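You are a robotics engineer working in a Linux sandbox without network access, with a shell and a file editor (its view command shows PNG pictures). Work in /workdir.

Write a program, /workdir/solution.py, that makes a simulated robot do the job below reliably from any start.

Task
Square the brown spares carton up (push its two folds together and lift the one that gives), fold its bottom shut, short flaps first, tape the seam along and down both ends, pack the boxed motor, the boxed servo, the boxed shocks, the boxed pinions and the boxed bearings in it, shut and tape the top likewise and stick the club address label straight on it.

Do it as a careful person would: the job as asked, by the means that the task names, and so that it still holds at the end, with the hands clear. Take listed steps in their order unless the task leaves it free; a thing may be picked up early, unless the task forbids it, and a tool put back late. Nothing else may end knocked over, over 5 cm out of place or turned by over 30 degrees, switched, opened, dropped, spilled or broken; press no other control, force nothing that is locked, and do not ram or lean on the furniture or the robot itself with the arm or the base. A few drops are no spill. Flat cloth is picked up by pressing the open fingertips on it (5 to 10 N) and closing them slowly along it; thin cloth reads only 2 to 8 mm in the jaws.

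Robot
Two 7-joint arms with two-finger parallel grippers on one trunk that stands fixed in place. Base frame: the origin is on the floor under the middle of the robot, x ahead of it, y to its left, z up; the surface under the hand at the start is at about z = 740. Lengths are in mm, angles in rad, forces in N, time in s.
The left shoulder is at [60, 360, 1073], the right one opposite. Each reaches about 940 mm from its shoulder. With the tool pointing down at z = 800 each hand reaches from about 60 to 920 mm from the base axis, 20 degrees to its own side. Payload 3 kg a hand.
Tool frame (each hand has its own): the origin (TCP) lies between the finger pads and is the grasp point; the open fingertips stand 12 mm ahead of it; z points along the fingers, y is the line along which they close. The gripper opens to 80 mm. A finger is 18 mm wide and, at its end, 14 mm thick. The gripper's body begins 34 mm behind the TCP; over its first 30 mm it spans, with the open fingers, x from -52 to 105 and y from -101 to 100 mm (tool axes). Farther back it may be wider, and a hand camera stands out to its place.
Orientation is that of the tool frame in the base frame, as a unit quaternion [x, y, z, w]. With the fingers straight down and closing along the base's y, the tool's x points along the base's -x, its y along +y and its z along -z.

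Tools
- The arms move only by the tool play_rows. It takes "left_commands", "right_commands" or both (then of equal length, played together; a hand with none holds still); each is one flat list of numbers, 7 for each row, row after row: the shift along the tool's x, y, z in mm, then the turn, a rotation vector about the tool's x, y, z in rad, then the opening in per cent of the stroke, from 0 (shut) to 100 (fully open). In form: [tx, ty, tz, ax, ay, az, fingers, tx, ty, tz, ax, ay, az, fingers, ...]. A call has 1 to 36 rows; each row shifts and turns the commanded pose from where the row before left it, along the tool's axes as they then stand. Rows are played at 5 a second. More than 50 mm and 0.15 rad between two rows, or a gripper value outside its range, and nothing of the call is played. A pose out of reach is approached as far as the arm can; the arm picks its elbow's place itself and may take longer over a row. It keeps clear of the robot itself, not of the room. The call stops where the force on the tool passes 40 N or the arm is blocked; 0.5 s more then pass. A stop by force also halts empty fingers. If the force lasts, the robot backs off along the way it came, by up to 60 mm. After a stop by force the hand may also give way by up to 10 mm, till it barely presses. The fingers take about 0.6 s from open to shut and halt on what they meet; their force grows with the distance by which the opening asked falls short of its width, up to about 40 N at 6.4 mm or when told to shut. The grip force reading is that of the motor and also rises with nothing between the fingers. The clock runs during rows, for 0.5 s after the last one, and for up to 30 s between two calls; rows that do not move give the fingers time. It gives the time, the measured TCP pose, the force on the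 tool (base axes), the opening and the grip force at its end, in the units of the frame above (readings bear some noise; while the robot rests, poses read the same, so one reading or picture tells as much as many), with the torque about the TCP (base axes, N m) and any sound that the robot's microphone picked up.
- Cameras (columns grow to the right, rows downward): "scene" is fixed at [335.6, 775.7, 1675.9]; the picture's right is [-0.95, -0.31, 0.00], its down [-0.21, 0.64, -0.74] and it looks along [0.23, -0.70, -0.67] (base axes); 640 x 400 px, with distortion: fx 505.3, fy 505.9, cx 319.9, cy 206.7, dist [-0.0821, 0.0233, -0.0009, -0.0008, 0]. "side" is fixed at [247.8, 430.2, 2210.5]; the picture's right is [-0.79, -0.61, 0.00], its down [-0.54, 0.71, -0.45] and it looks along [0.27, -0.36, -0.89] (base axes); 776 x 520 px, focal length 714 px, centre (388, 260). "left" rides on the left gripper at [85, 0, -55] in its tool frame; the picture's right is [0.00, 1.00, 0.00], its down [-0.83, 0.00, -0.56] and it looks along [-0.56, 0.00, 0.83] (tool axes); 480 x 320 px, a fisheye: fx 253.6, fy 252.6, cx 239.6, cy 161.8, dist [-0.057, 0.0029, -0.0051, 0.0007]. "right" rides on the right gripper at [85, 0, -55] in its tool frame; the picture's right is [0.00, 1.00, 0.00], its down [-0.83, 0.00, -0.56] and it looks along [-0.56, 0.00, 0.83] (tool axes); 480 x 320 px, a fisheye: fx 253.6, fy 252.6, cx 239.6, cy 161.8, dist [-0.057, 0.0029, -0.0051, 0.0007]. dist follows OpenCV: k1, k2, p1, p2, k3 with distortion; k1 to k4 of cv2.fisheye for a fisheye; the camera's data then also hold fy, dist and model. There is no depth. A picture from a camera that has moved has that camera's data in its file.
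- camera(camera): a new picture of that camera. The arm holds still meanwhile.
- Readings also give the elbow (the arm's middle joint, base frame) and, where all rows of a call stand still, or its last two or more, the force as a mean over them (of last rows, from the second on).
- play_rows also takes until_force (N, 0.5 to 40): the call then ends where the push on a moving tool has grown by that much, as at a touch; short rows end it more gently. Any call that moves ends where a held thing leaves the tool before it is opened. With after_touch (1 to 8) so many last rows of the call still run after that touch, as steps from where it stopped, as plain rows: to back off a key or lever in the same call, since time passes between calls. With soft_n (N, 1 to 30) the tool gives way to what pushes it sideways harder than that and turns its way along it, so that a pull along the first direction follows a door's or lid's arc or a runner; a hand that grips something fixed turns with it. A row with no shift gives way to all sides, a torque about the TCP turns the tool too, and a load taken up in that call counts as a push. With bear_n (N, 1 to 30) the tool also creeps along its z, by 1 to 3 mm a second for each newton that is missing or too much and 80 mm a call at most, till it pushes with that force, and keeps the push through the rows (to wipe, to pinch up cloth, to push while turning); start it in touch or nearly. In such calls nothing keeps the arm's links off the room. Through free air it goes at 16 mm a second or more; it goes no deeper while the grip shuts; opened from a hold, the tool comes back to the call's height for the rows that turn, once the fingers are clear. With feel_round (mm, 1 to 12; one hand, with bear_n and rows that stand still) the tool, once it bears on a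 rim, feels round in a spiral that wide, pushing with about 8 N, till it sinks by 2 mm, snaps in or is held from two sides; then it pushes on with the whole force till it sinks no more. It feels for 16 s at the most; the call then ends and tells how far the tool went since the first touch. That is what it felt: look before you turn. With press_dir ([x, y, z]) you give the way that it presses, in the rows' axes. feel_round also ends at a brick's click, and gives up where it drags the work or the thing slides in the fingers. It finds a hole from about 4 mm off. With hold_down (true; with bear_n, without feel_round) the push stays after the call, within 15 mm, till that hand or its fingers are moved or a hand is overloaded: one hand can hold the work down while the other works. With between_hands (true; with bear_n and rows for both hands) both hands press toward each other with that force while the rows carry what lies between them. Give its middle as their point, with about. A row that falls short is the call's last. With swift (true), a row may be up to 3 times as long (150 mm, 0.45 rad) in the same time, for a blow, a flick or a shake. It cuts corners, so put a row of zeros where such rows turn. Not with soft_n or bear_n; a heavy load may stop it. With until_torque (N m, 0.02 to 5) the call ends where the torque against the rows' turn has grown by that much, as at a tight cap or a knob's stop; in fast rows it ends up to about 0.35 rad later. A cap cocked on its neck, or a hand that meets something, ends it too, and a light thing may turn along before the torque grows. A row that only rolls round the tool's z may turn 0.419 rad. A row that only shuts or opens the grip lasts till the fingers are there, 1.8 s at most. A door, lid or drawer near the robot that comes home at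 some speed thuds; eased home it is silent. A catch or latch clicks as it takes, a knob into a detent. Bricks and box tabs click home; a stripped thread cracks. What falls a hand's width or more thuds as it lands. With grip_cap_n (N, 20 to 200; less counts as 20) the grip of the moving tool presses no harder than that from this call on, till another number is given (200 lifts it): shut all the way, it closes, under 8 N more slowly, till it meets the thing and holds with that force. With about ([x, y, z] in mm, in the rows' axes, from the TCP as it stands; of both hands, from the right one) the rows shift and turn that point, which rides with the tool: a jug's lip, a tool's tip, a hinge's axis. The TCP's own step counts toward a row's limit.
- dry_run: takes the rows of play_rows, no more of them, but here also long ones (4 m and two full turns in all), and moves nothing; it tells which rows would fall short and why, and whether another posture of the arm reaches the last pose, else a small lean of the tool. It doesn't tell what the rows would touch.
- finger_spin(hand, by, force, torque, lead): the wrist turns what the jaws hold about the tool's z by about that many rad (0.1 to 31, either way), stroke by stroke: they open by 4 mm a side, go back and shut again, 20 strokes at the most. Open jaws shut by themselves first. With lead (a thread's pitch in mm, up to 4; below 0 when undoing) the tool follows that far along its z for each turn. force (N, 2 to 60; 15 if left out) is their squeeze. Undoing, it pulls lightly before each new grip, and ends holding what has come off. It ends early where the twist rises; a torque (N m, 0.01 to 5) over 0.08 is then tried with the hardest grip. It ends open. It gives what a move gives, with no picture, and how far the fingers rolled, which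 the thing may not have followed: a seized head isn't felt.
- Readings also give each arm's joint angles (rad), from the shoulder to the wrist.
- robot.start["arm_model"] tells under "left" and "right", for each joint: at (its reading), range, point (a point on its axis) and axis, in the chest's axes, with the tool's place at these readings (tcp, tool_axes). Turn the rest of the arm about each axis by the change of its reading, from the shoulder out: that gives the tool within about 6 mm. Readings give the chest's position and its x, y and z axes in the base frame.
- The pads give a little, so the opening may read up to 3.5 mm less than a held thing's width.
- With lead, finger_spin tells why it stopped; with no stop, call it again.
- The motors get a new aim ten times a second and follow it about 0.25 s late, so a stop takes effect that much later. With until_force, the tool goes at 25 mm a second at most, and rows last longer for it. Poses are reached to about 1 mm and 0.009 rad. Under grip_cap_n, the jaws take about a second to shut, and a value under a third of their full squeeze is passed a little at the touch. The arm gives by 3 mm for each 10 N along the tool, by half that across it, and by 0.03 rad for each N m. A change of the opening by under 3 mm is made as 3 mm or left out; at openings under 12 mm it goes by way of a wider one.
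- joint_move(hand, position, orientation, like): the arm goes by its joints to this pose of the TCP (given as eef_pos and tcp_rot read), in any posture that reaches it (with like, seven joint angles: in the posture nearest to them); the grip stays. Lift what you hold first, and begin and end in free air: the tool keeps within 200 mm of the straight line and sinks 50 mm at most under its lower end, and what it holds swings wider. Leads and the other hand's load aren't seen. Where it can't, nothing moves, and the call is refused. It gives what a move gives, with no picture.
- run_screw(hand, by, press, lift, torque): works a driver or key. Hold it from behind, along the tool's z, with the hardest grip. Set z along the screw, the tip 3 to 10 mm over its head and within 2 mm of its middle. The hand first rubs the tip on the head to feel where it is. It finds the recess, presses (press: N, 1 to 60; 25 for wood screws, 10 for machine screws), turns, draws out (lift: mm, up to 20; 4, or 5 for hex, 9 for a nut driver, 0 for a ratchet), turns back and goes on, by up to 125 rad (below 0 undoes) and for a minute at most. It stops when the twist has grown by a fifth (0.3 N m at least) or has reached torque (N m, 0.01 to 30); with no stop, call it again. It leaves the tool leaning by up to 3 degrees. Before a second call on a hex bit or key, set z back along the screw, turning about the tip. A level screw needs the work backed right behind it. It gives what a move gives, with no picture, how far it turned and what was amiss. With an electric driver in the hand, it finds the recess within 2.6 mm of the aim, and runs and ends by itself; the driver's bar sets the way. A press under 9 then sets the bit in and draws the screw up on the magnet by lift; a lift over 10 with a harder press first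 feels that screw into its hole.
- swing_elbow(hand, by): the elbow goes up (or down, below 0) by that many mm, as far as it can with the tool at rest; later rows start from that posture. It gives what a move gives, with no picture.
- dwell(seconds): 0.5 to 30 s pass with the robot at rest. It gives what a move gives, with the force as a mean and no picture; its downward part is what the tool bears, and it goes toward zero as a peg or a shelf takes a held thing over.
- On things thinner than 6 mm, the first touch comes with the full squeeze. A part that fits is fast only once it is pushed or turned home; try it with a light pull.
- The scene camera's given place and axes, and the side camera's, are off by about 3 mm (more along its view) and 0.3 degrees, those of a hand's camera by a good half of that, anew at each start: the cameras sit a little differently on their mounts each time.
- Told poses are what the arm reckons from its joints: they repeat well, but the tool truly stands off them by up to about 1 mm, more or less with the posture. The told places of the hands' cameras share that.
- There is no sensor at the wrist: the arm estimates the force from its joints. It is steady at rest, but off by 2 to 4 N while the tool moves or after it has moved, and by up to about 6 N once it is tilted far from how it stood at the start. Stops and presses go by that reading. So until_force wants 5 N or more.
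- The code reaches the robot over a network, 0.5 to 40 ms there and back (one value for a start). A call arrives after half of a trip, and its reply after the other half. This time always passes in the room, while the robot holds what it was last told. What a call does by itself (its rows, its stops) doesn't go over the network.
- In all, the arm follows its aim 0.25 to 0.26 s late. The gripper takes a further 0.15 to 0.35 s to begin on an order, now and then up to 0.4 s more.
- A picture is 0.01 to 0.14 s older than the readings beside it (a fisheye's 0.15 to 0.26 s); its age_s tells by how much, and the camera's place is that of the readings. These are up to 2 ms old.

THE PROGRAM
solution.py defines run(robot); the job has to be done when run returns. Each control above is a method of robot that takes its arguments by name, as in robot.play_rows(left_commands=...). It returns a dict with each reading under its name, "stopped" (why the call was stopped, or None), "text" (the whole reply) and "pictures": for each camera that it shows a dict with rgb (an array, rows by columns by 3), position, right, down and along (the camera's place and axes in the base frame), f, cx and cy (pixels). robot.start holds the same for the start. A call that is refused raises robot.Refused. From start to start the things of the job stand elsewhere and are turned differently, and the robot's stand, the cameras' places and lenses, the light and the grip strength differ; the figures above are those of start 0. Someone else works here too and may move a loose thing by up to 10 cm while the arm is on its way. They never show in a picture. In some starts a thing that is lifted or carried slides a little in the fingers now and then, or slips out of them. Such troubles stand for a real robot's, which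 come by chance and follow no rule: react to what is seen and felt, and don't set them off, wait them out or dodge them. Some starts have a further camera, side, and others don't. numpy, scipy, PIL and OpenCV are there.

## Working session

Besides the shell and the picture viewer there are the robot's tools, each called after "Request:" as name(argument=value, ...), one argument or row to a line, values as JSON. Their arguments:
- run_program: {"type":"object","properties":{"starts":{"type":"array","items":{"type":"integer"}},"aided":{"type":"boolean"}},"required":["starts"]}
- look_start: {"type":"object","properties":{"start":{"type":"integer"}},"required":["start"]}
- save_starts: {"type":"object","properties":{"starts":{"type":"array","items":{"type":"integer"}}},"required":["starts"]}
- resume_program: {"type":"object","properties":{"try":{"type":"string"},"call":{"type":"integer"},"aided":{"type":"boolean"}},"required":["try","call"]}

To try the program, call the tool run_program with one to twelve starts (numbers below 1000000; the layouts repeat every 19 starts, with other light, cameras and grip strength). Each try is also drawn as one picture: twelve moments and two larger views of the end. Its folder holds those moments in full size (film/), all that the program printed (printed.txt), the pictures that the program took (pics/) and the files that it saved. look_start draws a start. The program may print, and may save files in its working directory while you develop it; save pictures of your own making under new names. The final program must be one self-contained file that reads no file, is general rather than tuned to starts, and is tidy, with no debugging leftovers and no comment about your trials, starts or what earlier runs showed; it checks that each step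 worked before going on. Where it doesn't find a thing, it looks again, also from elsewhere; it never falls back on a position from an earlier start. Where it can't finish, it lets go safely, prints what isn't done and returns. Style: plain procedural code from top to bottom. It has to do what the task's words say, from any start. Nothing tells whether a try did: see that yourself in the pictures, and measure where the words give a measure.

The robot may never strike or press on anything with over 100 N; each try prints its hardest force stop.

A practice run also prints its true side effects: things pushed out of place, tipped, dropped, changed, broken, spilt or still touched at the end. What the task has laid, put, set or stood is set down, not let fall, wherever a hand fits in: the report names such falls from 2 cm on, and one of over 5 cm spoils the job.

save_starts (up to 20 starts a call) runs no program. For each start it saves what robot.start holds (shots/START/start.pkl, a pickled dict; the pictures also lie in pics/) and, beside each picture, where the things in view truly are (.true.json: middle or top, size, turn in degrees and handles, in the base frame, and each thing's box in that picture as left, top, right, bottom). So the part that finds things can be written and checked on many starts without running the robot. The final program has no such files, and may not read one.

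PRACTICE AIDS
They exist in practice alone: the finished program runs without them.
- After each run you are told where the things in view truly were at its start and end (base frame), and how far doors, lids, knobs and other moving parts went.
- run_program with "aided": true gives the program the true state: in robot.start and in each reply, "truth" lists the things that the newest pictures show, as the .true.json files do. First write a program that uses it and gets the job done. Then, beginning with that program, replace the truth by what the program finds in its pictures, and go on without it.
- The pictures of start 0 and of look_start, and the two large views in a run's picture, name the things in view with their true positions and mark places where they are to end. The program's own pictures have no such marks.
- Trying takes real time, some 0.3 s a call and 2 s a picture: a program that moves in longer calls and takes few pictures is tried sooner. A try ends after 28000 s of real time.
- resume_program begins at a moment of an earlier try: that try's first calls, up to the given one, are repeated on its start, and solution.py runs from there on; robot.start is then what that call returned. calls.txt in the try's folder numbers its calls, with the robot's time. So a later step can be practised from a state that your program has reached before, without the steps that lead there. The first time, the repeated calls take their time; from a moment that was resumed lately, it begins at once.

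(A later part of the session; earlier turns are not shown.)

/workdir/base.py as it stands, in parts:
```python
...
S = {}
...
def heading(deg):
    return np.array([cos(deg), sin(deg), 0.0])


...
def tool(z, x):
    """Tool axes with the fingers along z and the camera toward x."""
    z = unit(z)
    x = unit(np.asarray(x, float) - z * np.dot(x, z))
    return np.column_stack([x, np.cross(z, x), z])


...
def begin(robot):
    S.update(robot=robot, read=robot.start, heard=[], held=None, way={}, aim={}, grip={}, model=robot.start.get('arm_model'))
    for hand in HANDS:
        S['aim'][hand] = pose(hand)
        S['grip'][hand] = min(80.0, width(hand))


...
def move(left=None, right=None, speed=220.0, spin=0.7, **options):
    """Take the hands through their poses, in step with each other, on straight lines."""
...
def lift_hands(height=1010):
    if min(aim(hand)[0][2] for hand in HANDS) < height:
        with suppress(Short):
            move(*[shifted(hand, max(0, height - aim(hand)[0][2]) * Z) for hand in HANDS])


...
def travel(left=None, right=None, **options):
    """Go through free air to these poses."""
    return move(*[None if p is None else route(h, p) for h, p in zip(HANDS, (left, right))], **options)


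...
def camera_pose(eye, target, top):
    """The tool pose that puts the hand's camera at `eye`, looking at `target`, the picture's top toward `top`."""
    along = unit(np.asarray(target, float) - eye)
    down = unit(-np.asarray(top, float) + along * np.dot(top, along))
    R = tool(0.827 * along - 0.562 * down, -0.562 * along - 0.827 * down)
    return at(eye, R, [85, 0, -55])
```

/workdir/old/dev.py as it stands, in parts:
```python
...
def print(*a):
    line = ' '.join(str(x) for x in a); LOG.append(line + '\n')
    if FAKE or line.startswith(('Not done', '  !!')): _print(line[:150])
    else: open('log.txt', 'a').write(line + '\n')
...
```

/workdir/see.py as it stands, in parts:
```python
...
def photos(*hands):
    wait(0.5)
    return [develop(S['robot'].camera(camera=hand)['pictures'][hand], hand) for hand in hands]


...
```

View /workdir/v/a.png

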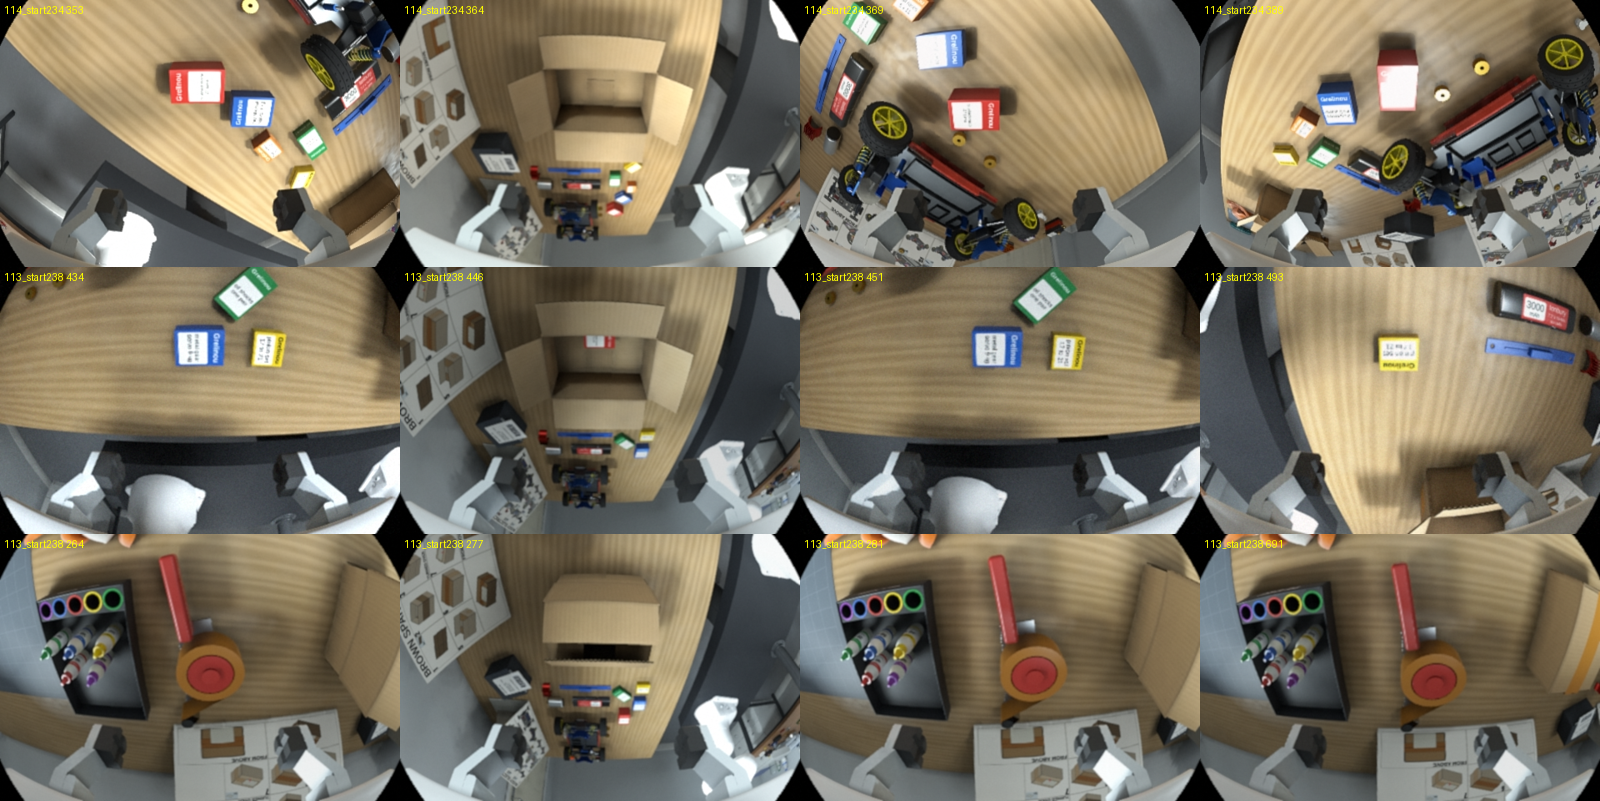

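```bash
cd /workdir; grep -n "print(\|open(\|pickle\|truth\|imwrite" solution.py; tail -3 runs/114_start237/calls.txt
```

```text
1483:    print('The tape gun is not back at its place.')
1569:            print('Stopped: %s. Not done: %s.' % (trouble, ', '.join(name for name, _ in STEPS[k:])))
609 1162.7 s camera
610 1162.7 s camera
611 1165.6 s play_rows
```

```bash
cd /workdir && cat base.py see.py steps.py plan.py > solution.py && cat >> solution.py <<'E'


def run(robot):
    begin(robot)
    S.update(work=np.array([556, -168, 0]), parked=[], tried=[], views=[], gains={})
    c = np.array([556, -168, 792.0])
    for name, eye, target, top in (('near', c + [-235, 90, 150], c - 102 * X, X + 0.0 * Y), ('far', c + [225, 110, 190], c + 102 * X, Y)):
        for top in (top, -top, Y, Z):
            try:
                lift_hands(1080)
                travel(left=camera_pose(eye + 120 * Z, target + 120 * Z, top))
                move(left=camera_pose(eye, target, top), speed=80)
                photos('left')
                print(name, 'ok', top)
                break
            except Missed as e:
                print(name, top, e)
E
python -m py_compile solution.py && echo ok
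```

```text
ok
```

Request:
resume_program(
  try="114_start237",
  call=611,
)

```text
start 237: the program ran to its end; ended at 1188 s after 13 calls; force stops 0; side effects: boxed motor was let fall 2 cm into its place; boxed servo was let fall 4 cm into its place; picture: runs/115_start237/film.png
truly, at the start (base frame, mm): brown spares carton middle [613.0, -239.0, 742.0], turned -145.0 degrees; boxed motor middle [610.0, 8.0, 760.0], turned -67.0 degrees; brown spares carton inside top [588.0, -202.0, 813.0], turned -145.0 degrees; boxed servo middle [677.0, 86.0, 753.0], turned -75.0 degrees; boxed shocks middle [428.0, 19.0, 751.0], turned -86.0 degrees; boxed pinions middle [787.0, -48.0, 750.0], turned 72.0 degrees; boxed bearings middle [703.0, -5.0, 752.0], turned 173.0 degrees; club address label middle [849.0, 87.0, 815.0], turned -89.0 degrees; brown spares carton back wall middle [498.0, -318.0, 751.0], turned to 178.0 degrees (shut 90.0, open 0.0); brown spares carton right wall middle [473.0, -336.0, 744.0], turned to 2.0 degrees (shut 90.0, open 0.0); brown spares carton back bottom flap middle [449.0, -247.0, 751.0], turned to 0.0 degrees (shut 90.0, open 0.0); brown spares carton back top flap middle [547.0, -390.0, 751.0], turned to 0.0 degrees (shut 90.0, open 0.0); red finned motor clamp middle [782.0, 157.0, 757.0], turned -90.0 degrees; blue battery strap middle [648.0, 155.0, 747.0], turned 0.0 degrees; silver buggy motor middle [762.0, 221.0, 758.0], turned 0.0 degrees; rear right buggy wheel middle [757.0, 315.0, 802.0], turned to -0.0 degrees (shut 0.0, open 360.0)
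truly, at the end (base frame, mm): brown spares carton middle [551.0, -240.0, 792.0], turned 176.0 degrees; boxed motor middle [551.0, -200.0, 765.0], turned -94.0 degrees; brown spares carton inside top [556.0, -168.0, 748.0], turned 176.0 degrees; boxed servo middle [551.0, -151.0, 756.0], turned -93.0 degrees; boxed shocks middle [552.0, -147.0, 780.0], turned -94.0 degrees; boxed pinions middle [550.0, -205.0, 795.0], turned -5.0 degrees; boxed bearings middle [551.0, -147.0, 803.0], turned -4.0 degrees; club address label middle [558.0, -140.0, 845.0], turned -94.0 degrees; brown spares carton left top flap middle [618.0, -174.0, 839.0], turned to 90.0 degrees (shut 90.0, open 0.0); brown spares carton back top flap middle [551.0, -131.0, 843.0], turned to 90.3 degrees (shut 90.0, open 0.0); brown spares carton left wall middle [654.0, -174.0, 792.0], turned to 87.2 degrees (shut 90.0, open 0.0); brown spares carton front top flap middle [553.0, -204.0, 843.0], turned to 90.3 degrees (shut 90.0, open 0.0); brown spares carton back wall middle [554.0, -96.0, 792.0], turned to 92.8 degrees (shut 90.0, open 0.0); brown spares carton right top flap middle [486.0, -162.0, 838.0], turned to 91.7 degrees (shut 90.0, open 0.0); brown spares carton left bottom flap middle [618.0, -174.0, 745.0], turned to 89.7 degrees (shut 90.0, open 0.0); red tape gun middle [654.0, -477.0, 769.0], turned 6.0 degrees
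truly, parts that move: brown spares carton back wall turns from 90 (shut) to 0 (open) degrees: 178 at the start, 47 to 178 on the way, 92.8 at the end; brown spares carton right wall turns from 90 (shut) to 0 (open) degrees: 2 at the start, 2 to 133 on the way, 87.2 at the end; brown spares carton back bottom flap turns from 90 (shut) to 0 (open) degrees: 0 at the start, -92.4 to 90.3 on the way, 90 at the end; brown spares carton back top flap turns from 90 (shut) to 0 (open) degrees: 0 at the start, -122.9 to 90.4 on the way, 90.3 at the end; rear right buggy wheel turns from 0 (shut) to 360 (open) degrees: -0 at the start, -0 to -0 on the way, -0 at the end; rear left buggy wheel turns from 0 (shut) to 360 (open) degrees: -0 at the start, -0 to -0 on the way, -0 at the end; brown spares carton left bottom flap turns from 90 (shut) to 0 (open) degrees: 0 at the start, 0 to 147.5 on the way, 89.7 at the end; brown spares carton left wall turns from 90 (shut) to 0 (open) degrees: 2 at the start, 2 to 133 on the way, 87.2 at the end
near ok [1. 0. 0.]
far [0. 1. 0.] out of reach
far [-0. -1. -0.] out of reach
far [0. 1. 0.] out of reach
far [0. 0. 1.] out of reach
```

```bash
cd /workdir && cp old/v112/solution.py solution.py && cmp solution.py runs/114_start237/solution.py && echo restored; d=$(ls -dt runs/*/ | head -1); echo $d; cat $d/printed.txt; ls $d/pics | tail -6; python - <<E
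import glob,cv2,numpy as np
ps=sorted(glob.glob('$d/pics/*_left.png'))[-2:]
cv2.imwrite('v/a.png',np.hstack([cv2.resize(cv2.imread(p),None,fx=1.6,fy=1.6,interpolation=cv2.INTER_CUBIC) for p in ps]))
E
```

```text
restored
runs/115_start237/
near ok [1. 0. 0.]
far [0. 1. 0.] out of reach
far [-0. -1. -0.] out of reach
far [0. 1. 0.] out of reach
far [0. 0. 1.] out of reach
670_left.json
670_left.png
```

View /workdir/v/a.png

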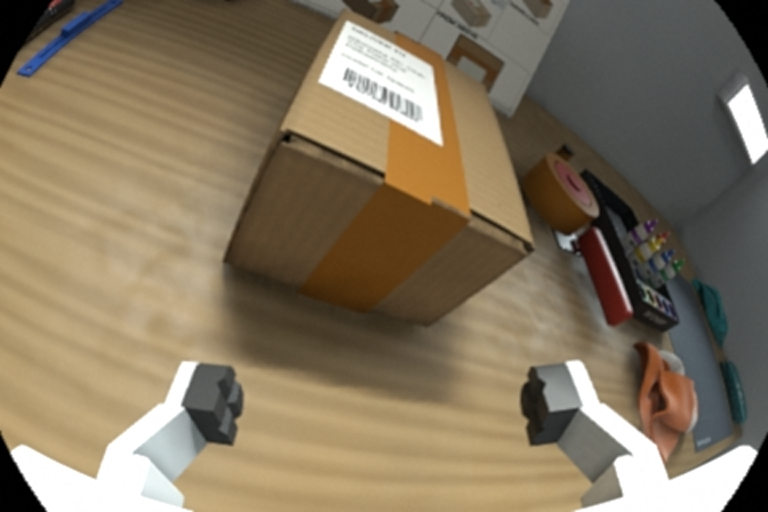

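View /workdir/runs/115_start237/film.png

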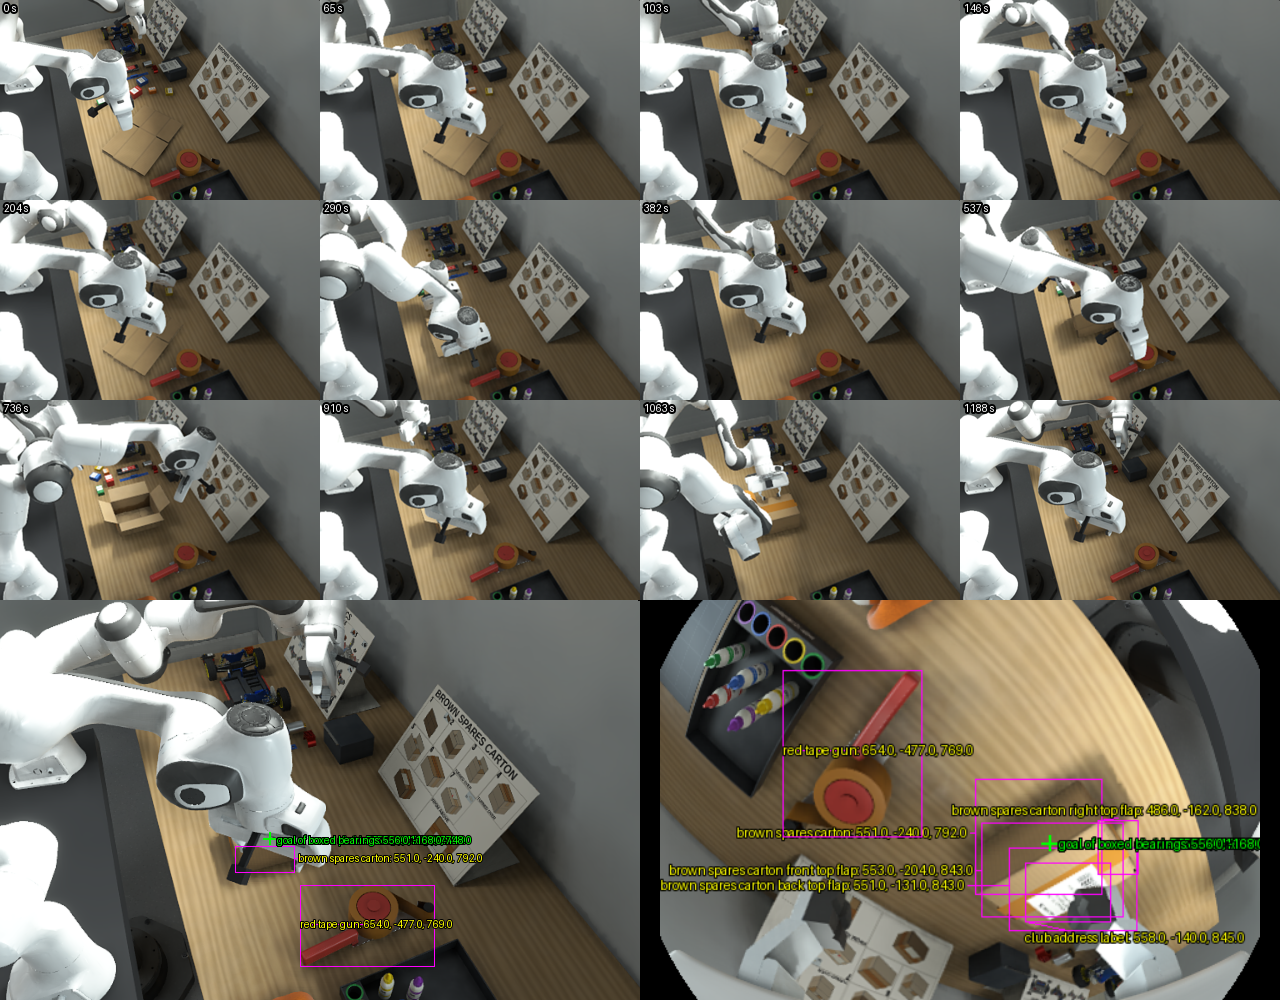

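```bash
cd /workdir && cmp solution.py runs/114_start243/solution.py && cmp solution.py runs/112_start221/solution.py && echo "final file = tested file"; python -m py_compile solution.py && wc -l solution.py
```

```text
final file = tested file
1572 solution.py
```

```bash
cd /workdir && cat base.py see.py steps.py plan.py > solution.py && cat >> solution.py <<'E'


def run(robot):
    begin(robot)
    S.update(work=np.array([556, -168, 0]), parked=[], tried=[], views=[], gains={})
    for p, h in (((735, -230, 930), -50), ((760, -200, 930), -70)):
        R = tool(-Z, heading(h))
        with suppress(Missed):
            travel(right=(np.array(p, float) + 120 * Z, R))
            move(right=(np.array(p, float), R), speed=80)
        photos('right')
        lift_hands(1050)
E
python -m py_compile solution.py && echo ok
```

```text
ok
```

Request:
resume_program(
  try="114_start237",
  call=611,
)

```text
start 237: the program ran to its end; ended at 1178 s after 10 calls; force stops 0; side effects: boxed motor was let fall 2 cm into its place; boxed servo was let fall 4 cm into its place; picture: runs/116_start237/film.png
truly, at the start (base frame, mm): brown spares carton middle [613.0, -239.0, 742.0], turned -145.0 degrees; boxed motor middle [610.0, 8.0, 760.0], turned -67.0 degrees; brown spares carton inside top [588.0, -202.0, 813.0], turned -145.0 degrees; boxed servo middle [677.0, 86.0, 753.0], turned -75.0 degrees; boxed shocks middle [428.0, 19.0, 751.0], turned -86.0 degrees; boxed pinions middle [787.0, -48.0, 750.0], turned 72.0 degrees; boxed bearings middle [703.0, -5.0, 752.0], turned 173.0 degrees; club address label middle [849.0, 87.0, 815.0], turned -89.0 degrees; brown spares carton back wall middle [498.0, -318.0, 751.0], turned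 to 178.0 degrees (shut 90.0, open 0.0); brown spares carton right wall middle [473.0, -336.0, 744.0], turned to 2.0 degrees (shut 90.0, open 0.0); brown spares carton back bottom flap middle [449.0, -247.0, 751.0], turned to 0.0 degrees (shut 90.0, open 0.0); brown spares carton back top flap middle [547.0, -390.0, 751.0], turned to 0.0 degrees (shut 90.0, open 0.0); red finned motor clamp middle [782.0, 157.0, 757.0], turned -90.0 degrees; blue battery strap middle [648.0, 155.0, 747.0], turned 0.0 degrees; silver buggy motor middle [762.0, 221.0, 758.0], turned 0.0 degrees; rear right buggy wheel middle [757.0, 315.0, 802.0], turned to -0.0 degrees (shut 0.0, open 360.0)
truly, at the end (base frame, mm): brown spares carton middle [551.0, -240.0, 792.0], turned 176.0 degrees; club address label middle [558.0, -140.0, 845.0], turned -94.0 degrees; brown spares carton left top flap middle [618.0, -174.0, 839.0], turned to 90.0 degrees (shut 90.0, open 0.0); brown spares carton left wall middle [654.0, -174.0, 792.0], turned to 87.2 degrees (shut 90.0, open 0.0); brown spares carton front top flap middle [553.0, -204.0, 843.0], turned to 90.3 degrees (shut 90.0, open 0.0); brown spares carton back top flap middle [551.0, -131.0, 843.0], turned to 90.3 degrees (shut 90.0, open 0.0); carton leaflet middle [1007.0, -253.0, 873.0], turned -91.0 degrees; brown spares carton back wall middle [554.0, -96.0, 792.0], turned to 92.8 degrees (shut 90.0, open 0.0); brown spares carton right top flap middle [486.0, -162.0, 838.0], turned to 91.7 degrees (shut 90.0, open 0.0); rear left buggy wheel middle [583.0, 315.0, 802.0], turned to -0.0 degrees (shut 0.0, open 360.0); long stick pack middle [628.0, 219.0, 752.0], turned 0.0 degrees; blue battery strap middle [648.0, 155.0, 747.0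], turned 0.0 degrees; red tape gun middle [654.0, -477.0, 769.0], turned 6.0 degrees; brown spares carton right wall middle [451.0, -161.0, 792.0], turned to 87.2 degrees (shut 90.0, open 0.0); label feeder middle [875.0, 88.0, 777.0], turned -89.0 degrees; silver buggy motor middle [762.0, 221.0, 758.0], turned 0.0 degrees
truly, parts that move: brown spares carton back wall turns from 90 (shut) to 0 (open) degrees: 178 at the start, 92.8 to 178 on the way, 92.8 at the end; brown spares carton right wall turns from 90 (shut) to 0 (open) degrees: 2 at the start, 2 to 87.2 on the way, 87.2 at the end; brown spares carton back bottom flap turns from 90 (shut) to 0 (open) degrees: 0 at the start, 0 to 0 on the way, 0 at the end; brown spares carton back top flap turns from 90 (shut) to 0 (open) degrees: 0 at the start, 0 to 90.3 on the way, 90.3 at the end; rear right buggy wheel turns from 0 (shut) to 360 (open) degrees: -0 at the start, -0 to -0 on the way, -0 at the end; rear left buggy wheel turns from 0 (shut) to 360 (open) degrees: -0 at the start, -0 to -0 on the way, -0 at the end; brown spares carton front top flap turns from 90 (shut) to 0 (open) degrees: 90.3 at the start, 90.3 to 90.3 on the way, 90.3 at the end; brown spares carton right top flap turns from 90 (shut) to 0 (open) degrees: 91.7 at the start, 91.7 to 91.7 on the way, 91.7 at the end
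```

```bash
cd /workdir && cp old/v112/solution.py solution.py && cmp solution.py runs/114_start237/solution.py && echo restored; d=$(ls -dt runs/*/ | head -1); echo $d; python - <<E
import glob,cv2,numpy as np
ps=sorted(glob.glob('$d/pics/*_right.png'))[-2:]
cv2.imwrite('v/a.png',np.hstack([cv2.resize(cv2.imread(p),None,fx=1.6,fy=1.6,interpolation=cv2.INTER_CUBIC) for p in ps]))
E
```

```text
restored
runs/116_start237/
```

View /workdir/v/a.png

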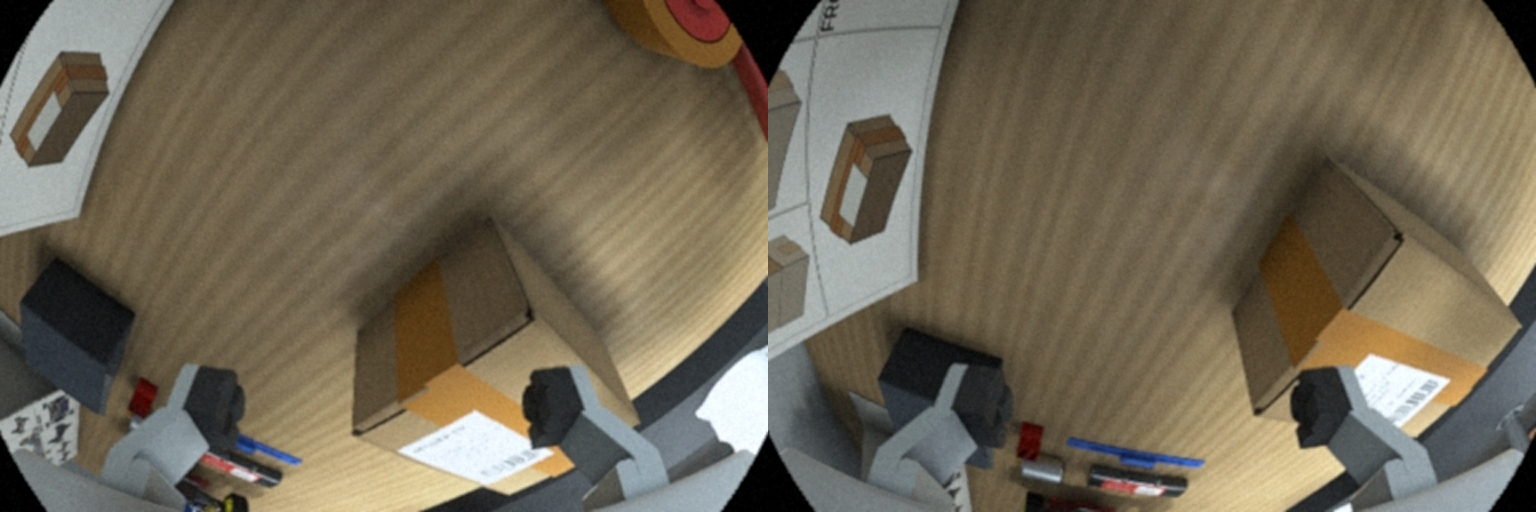

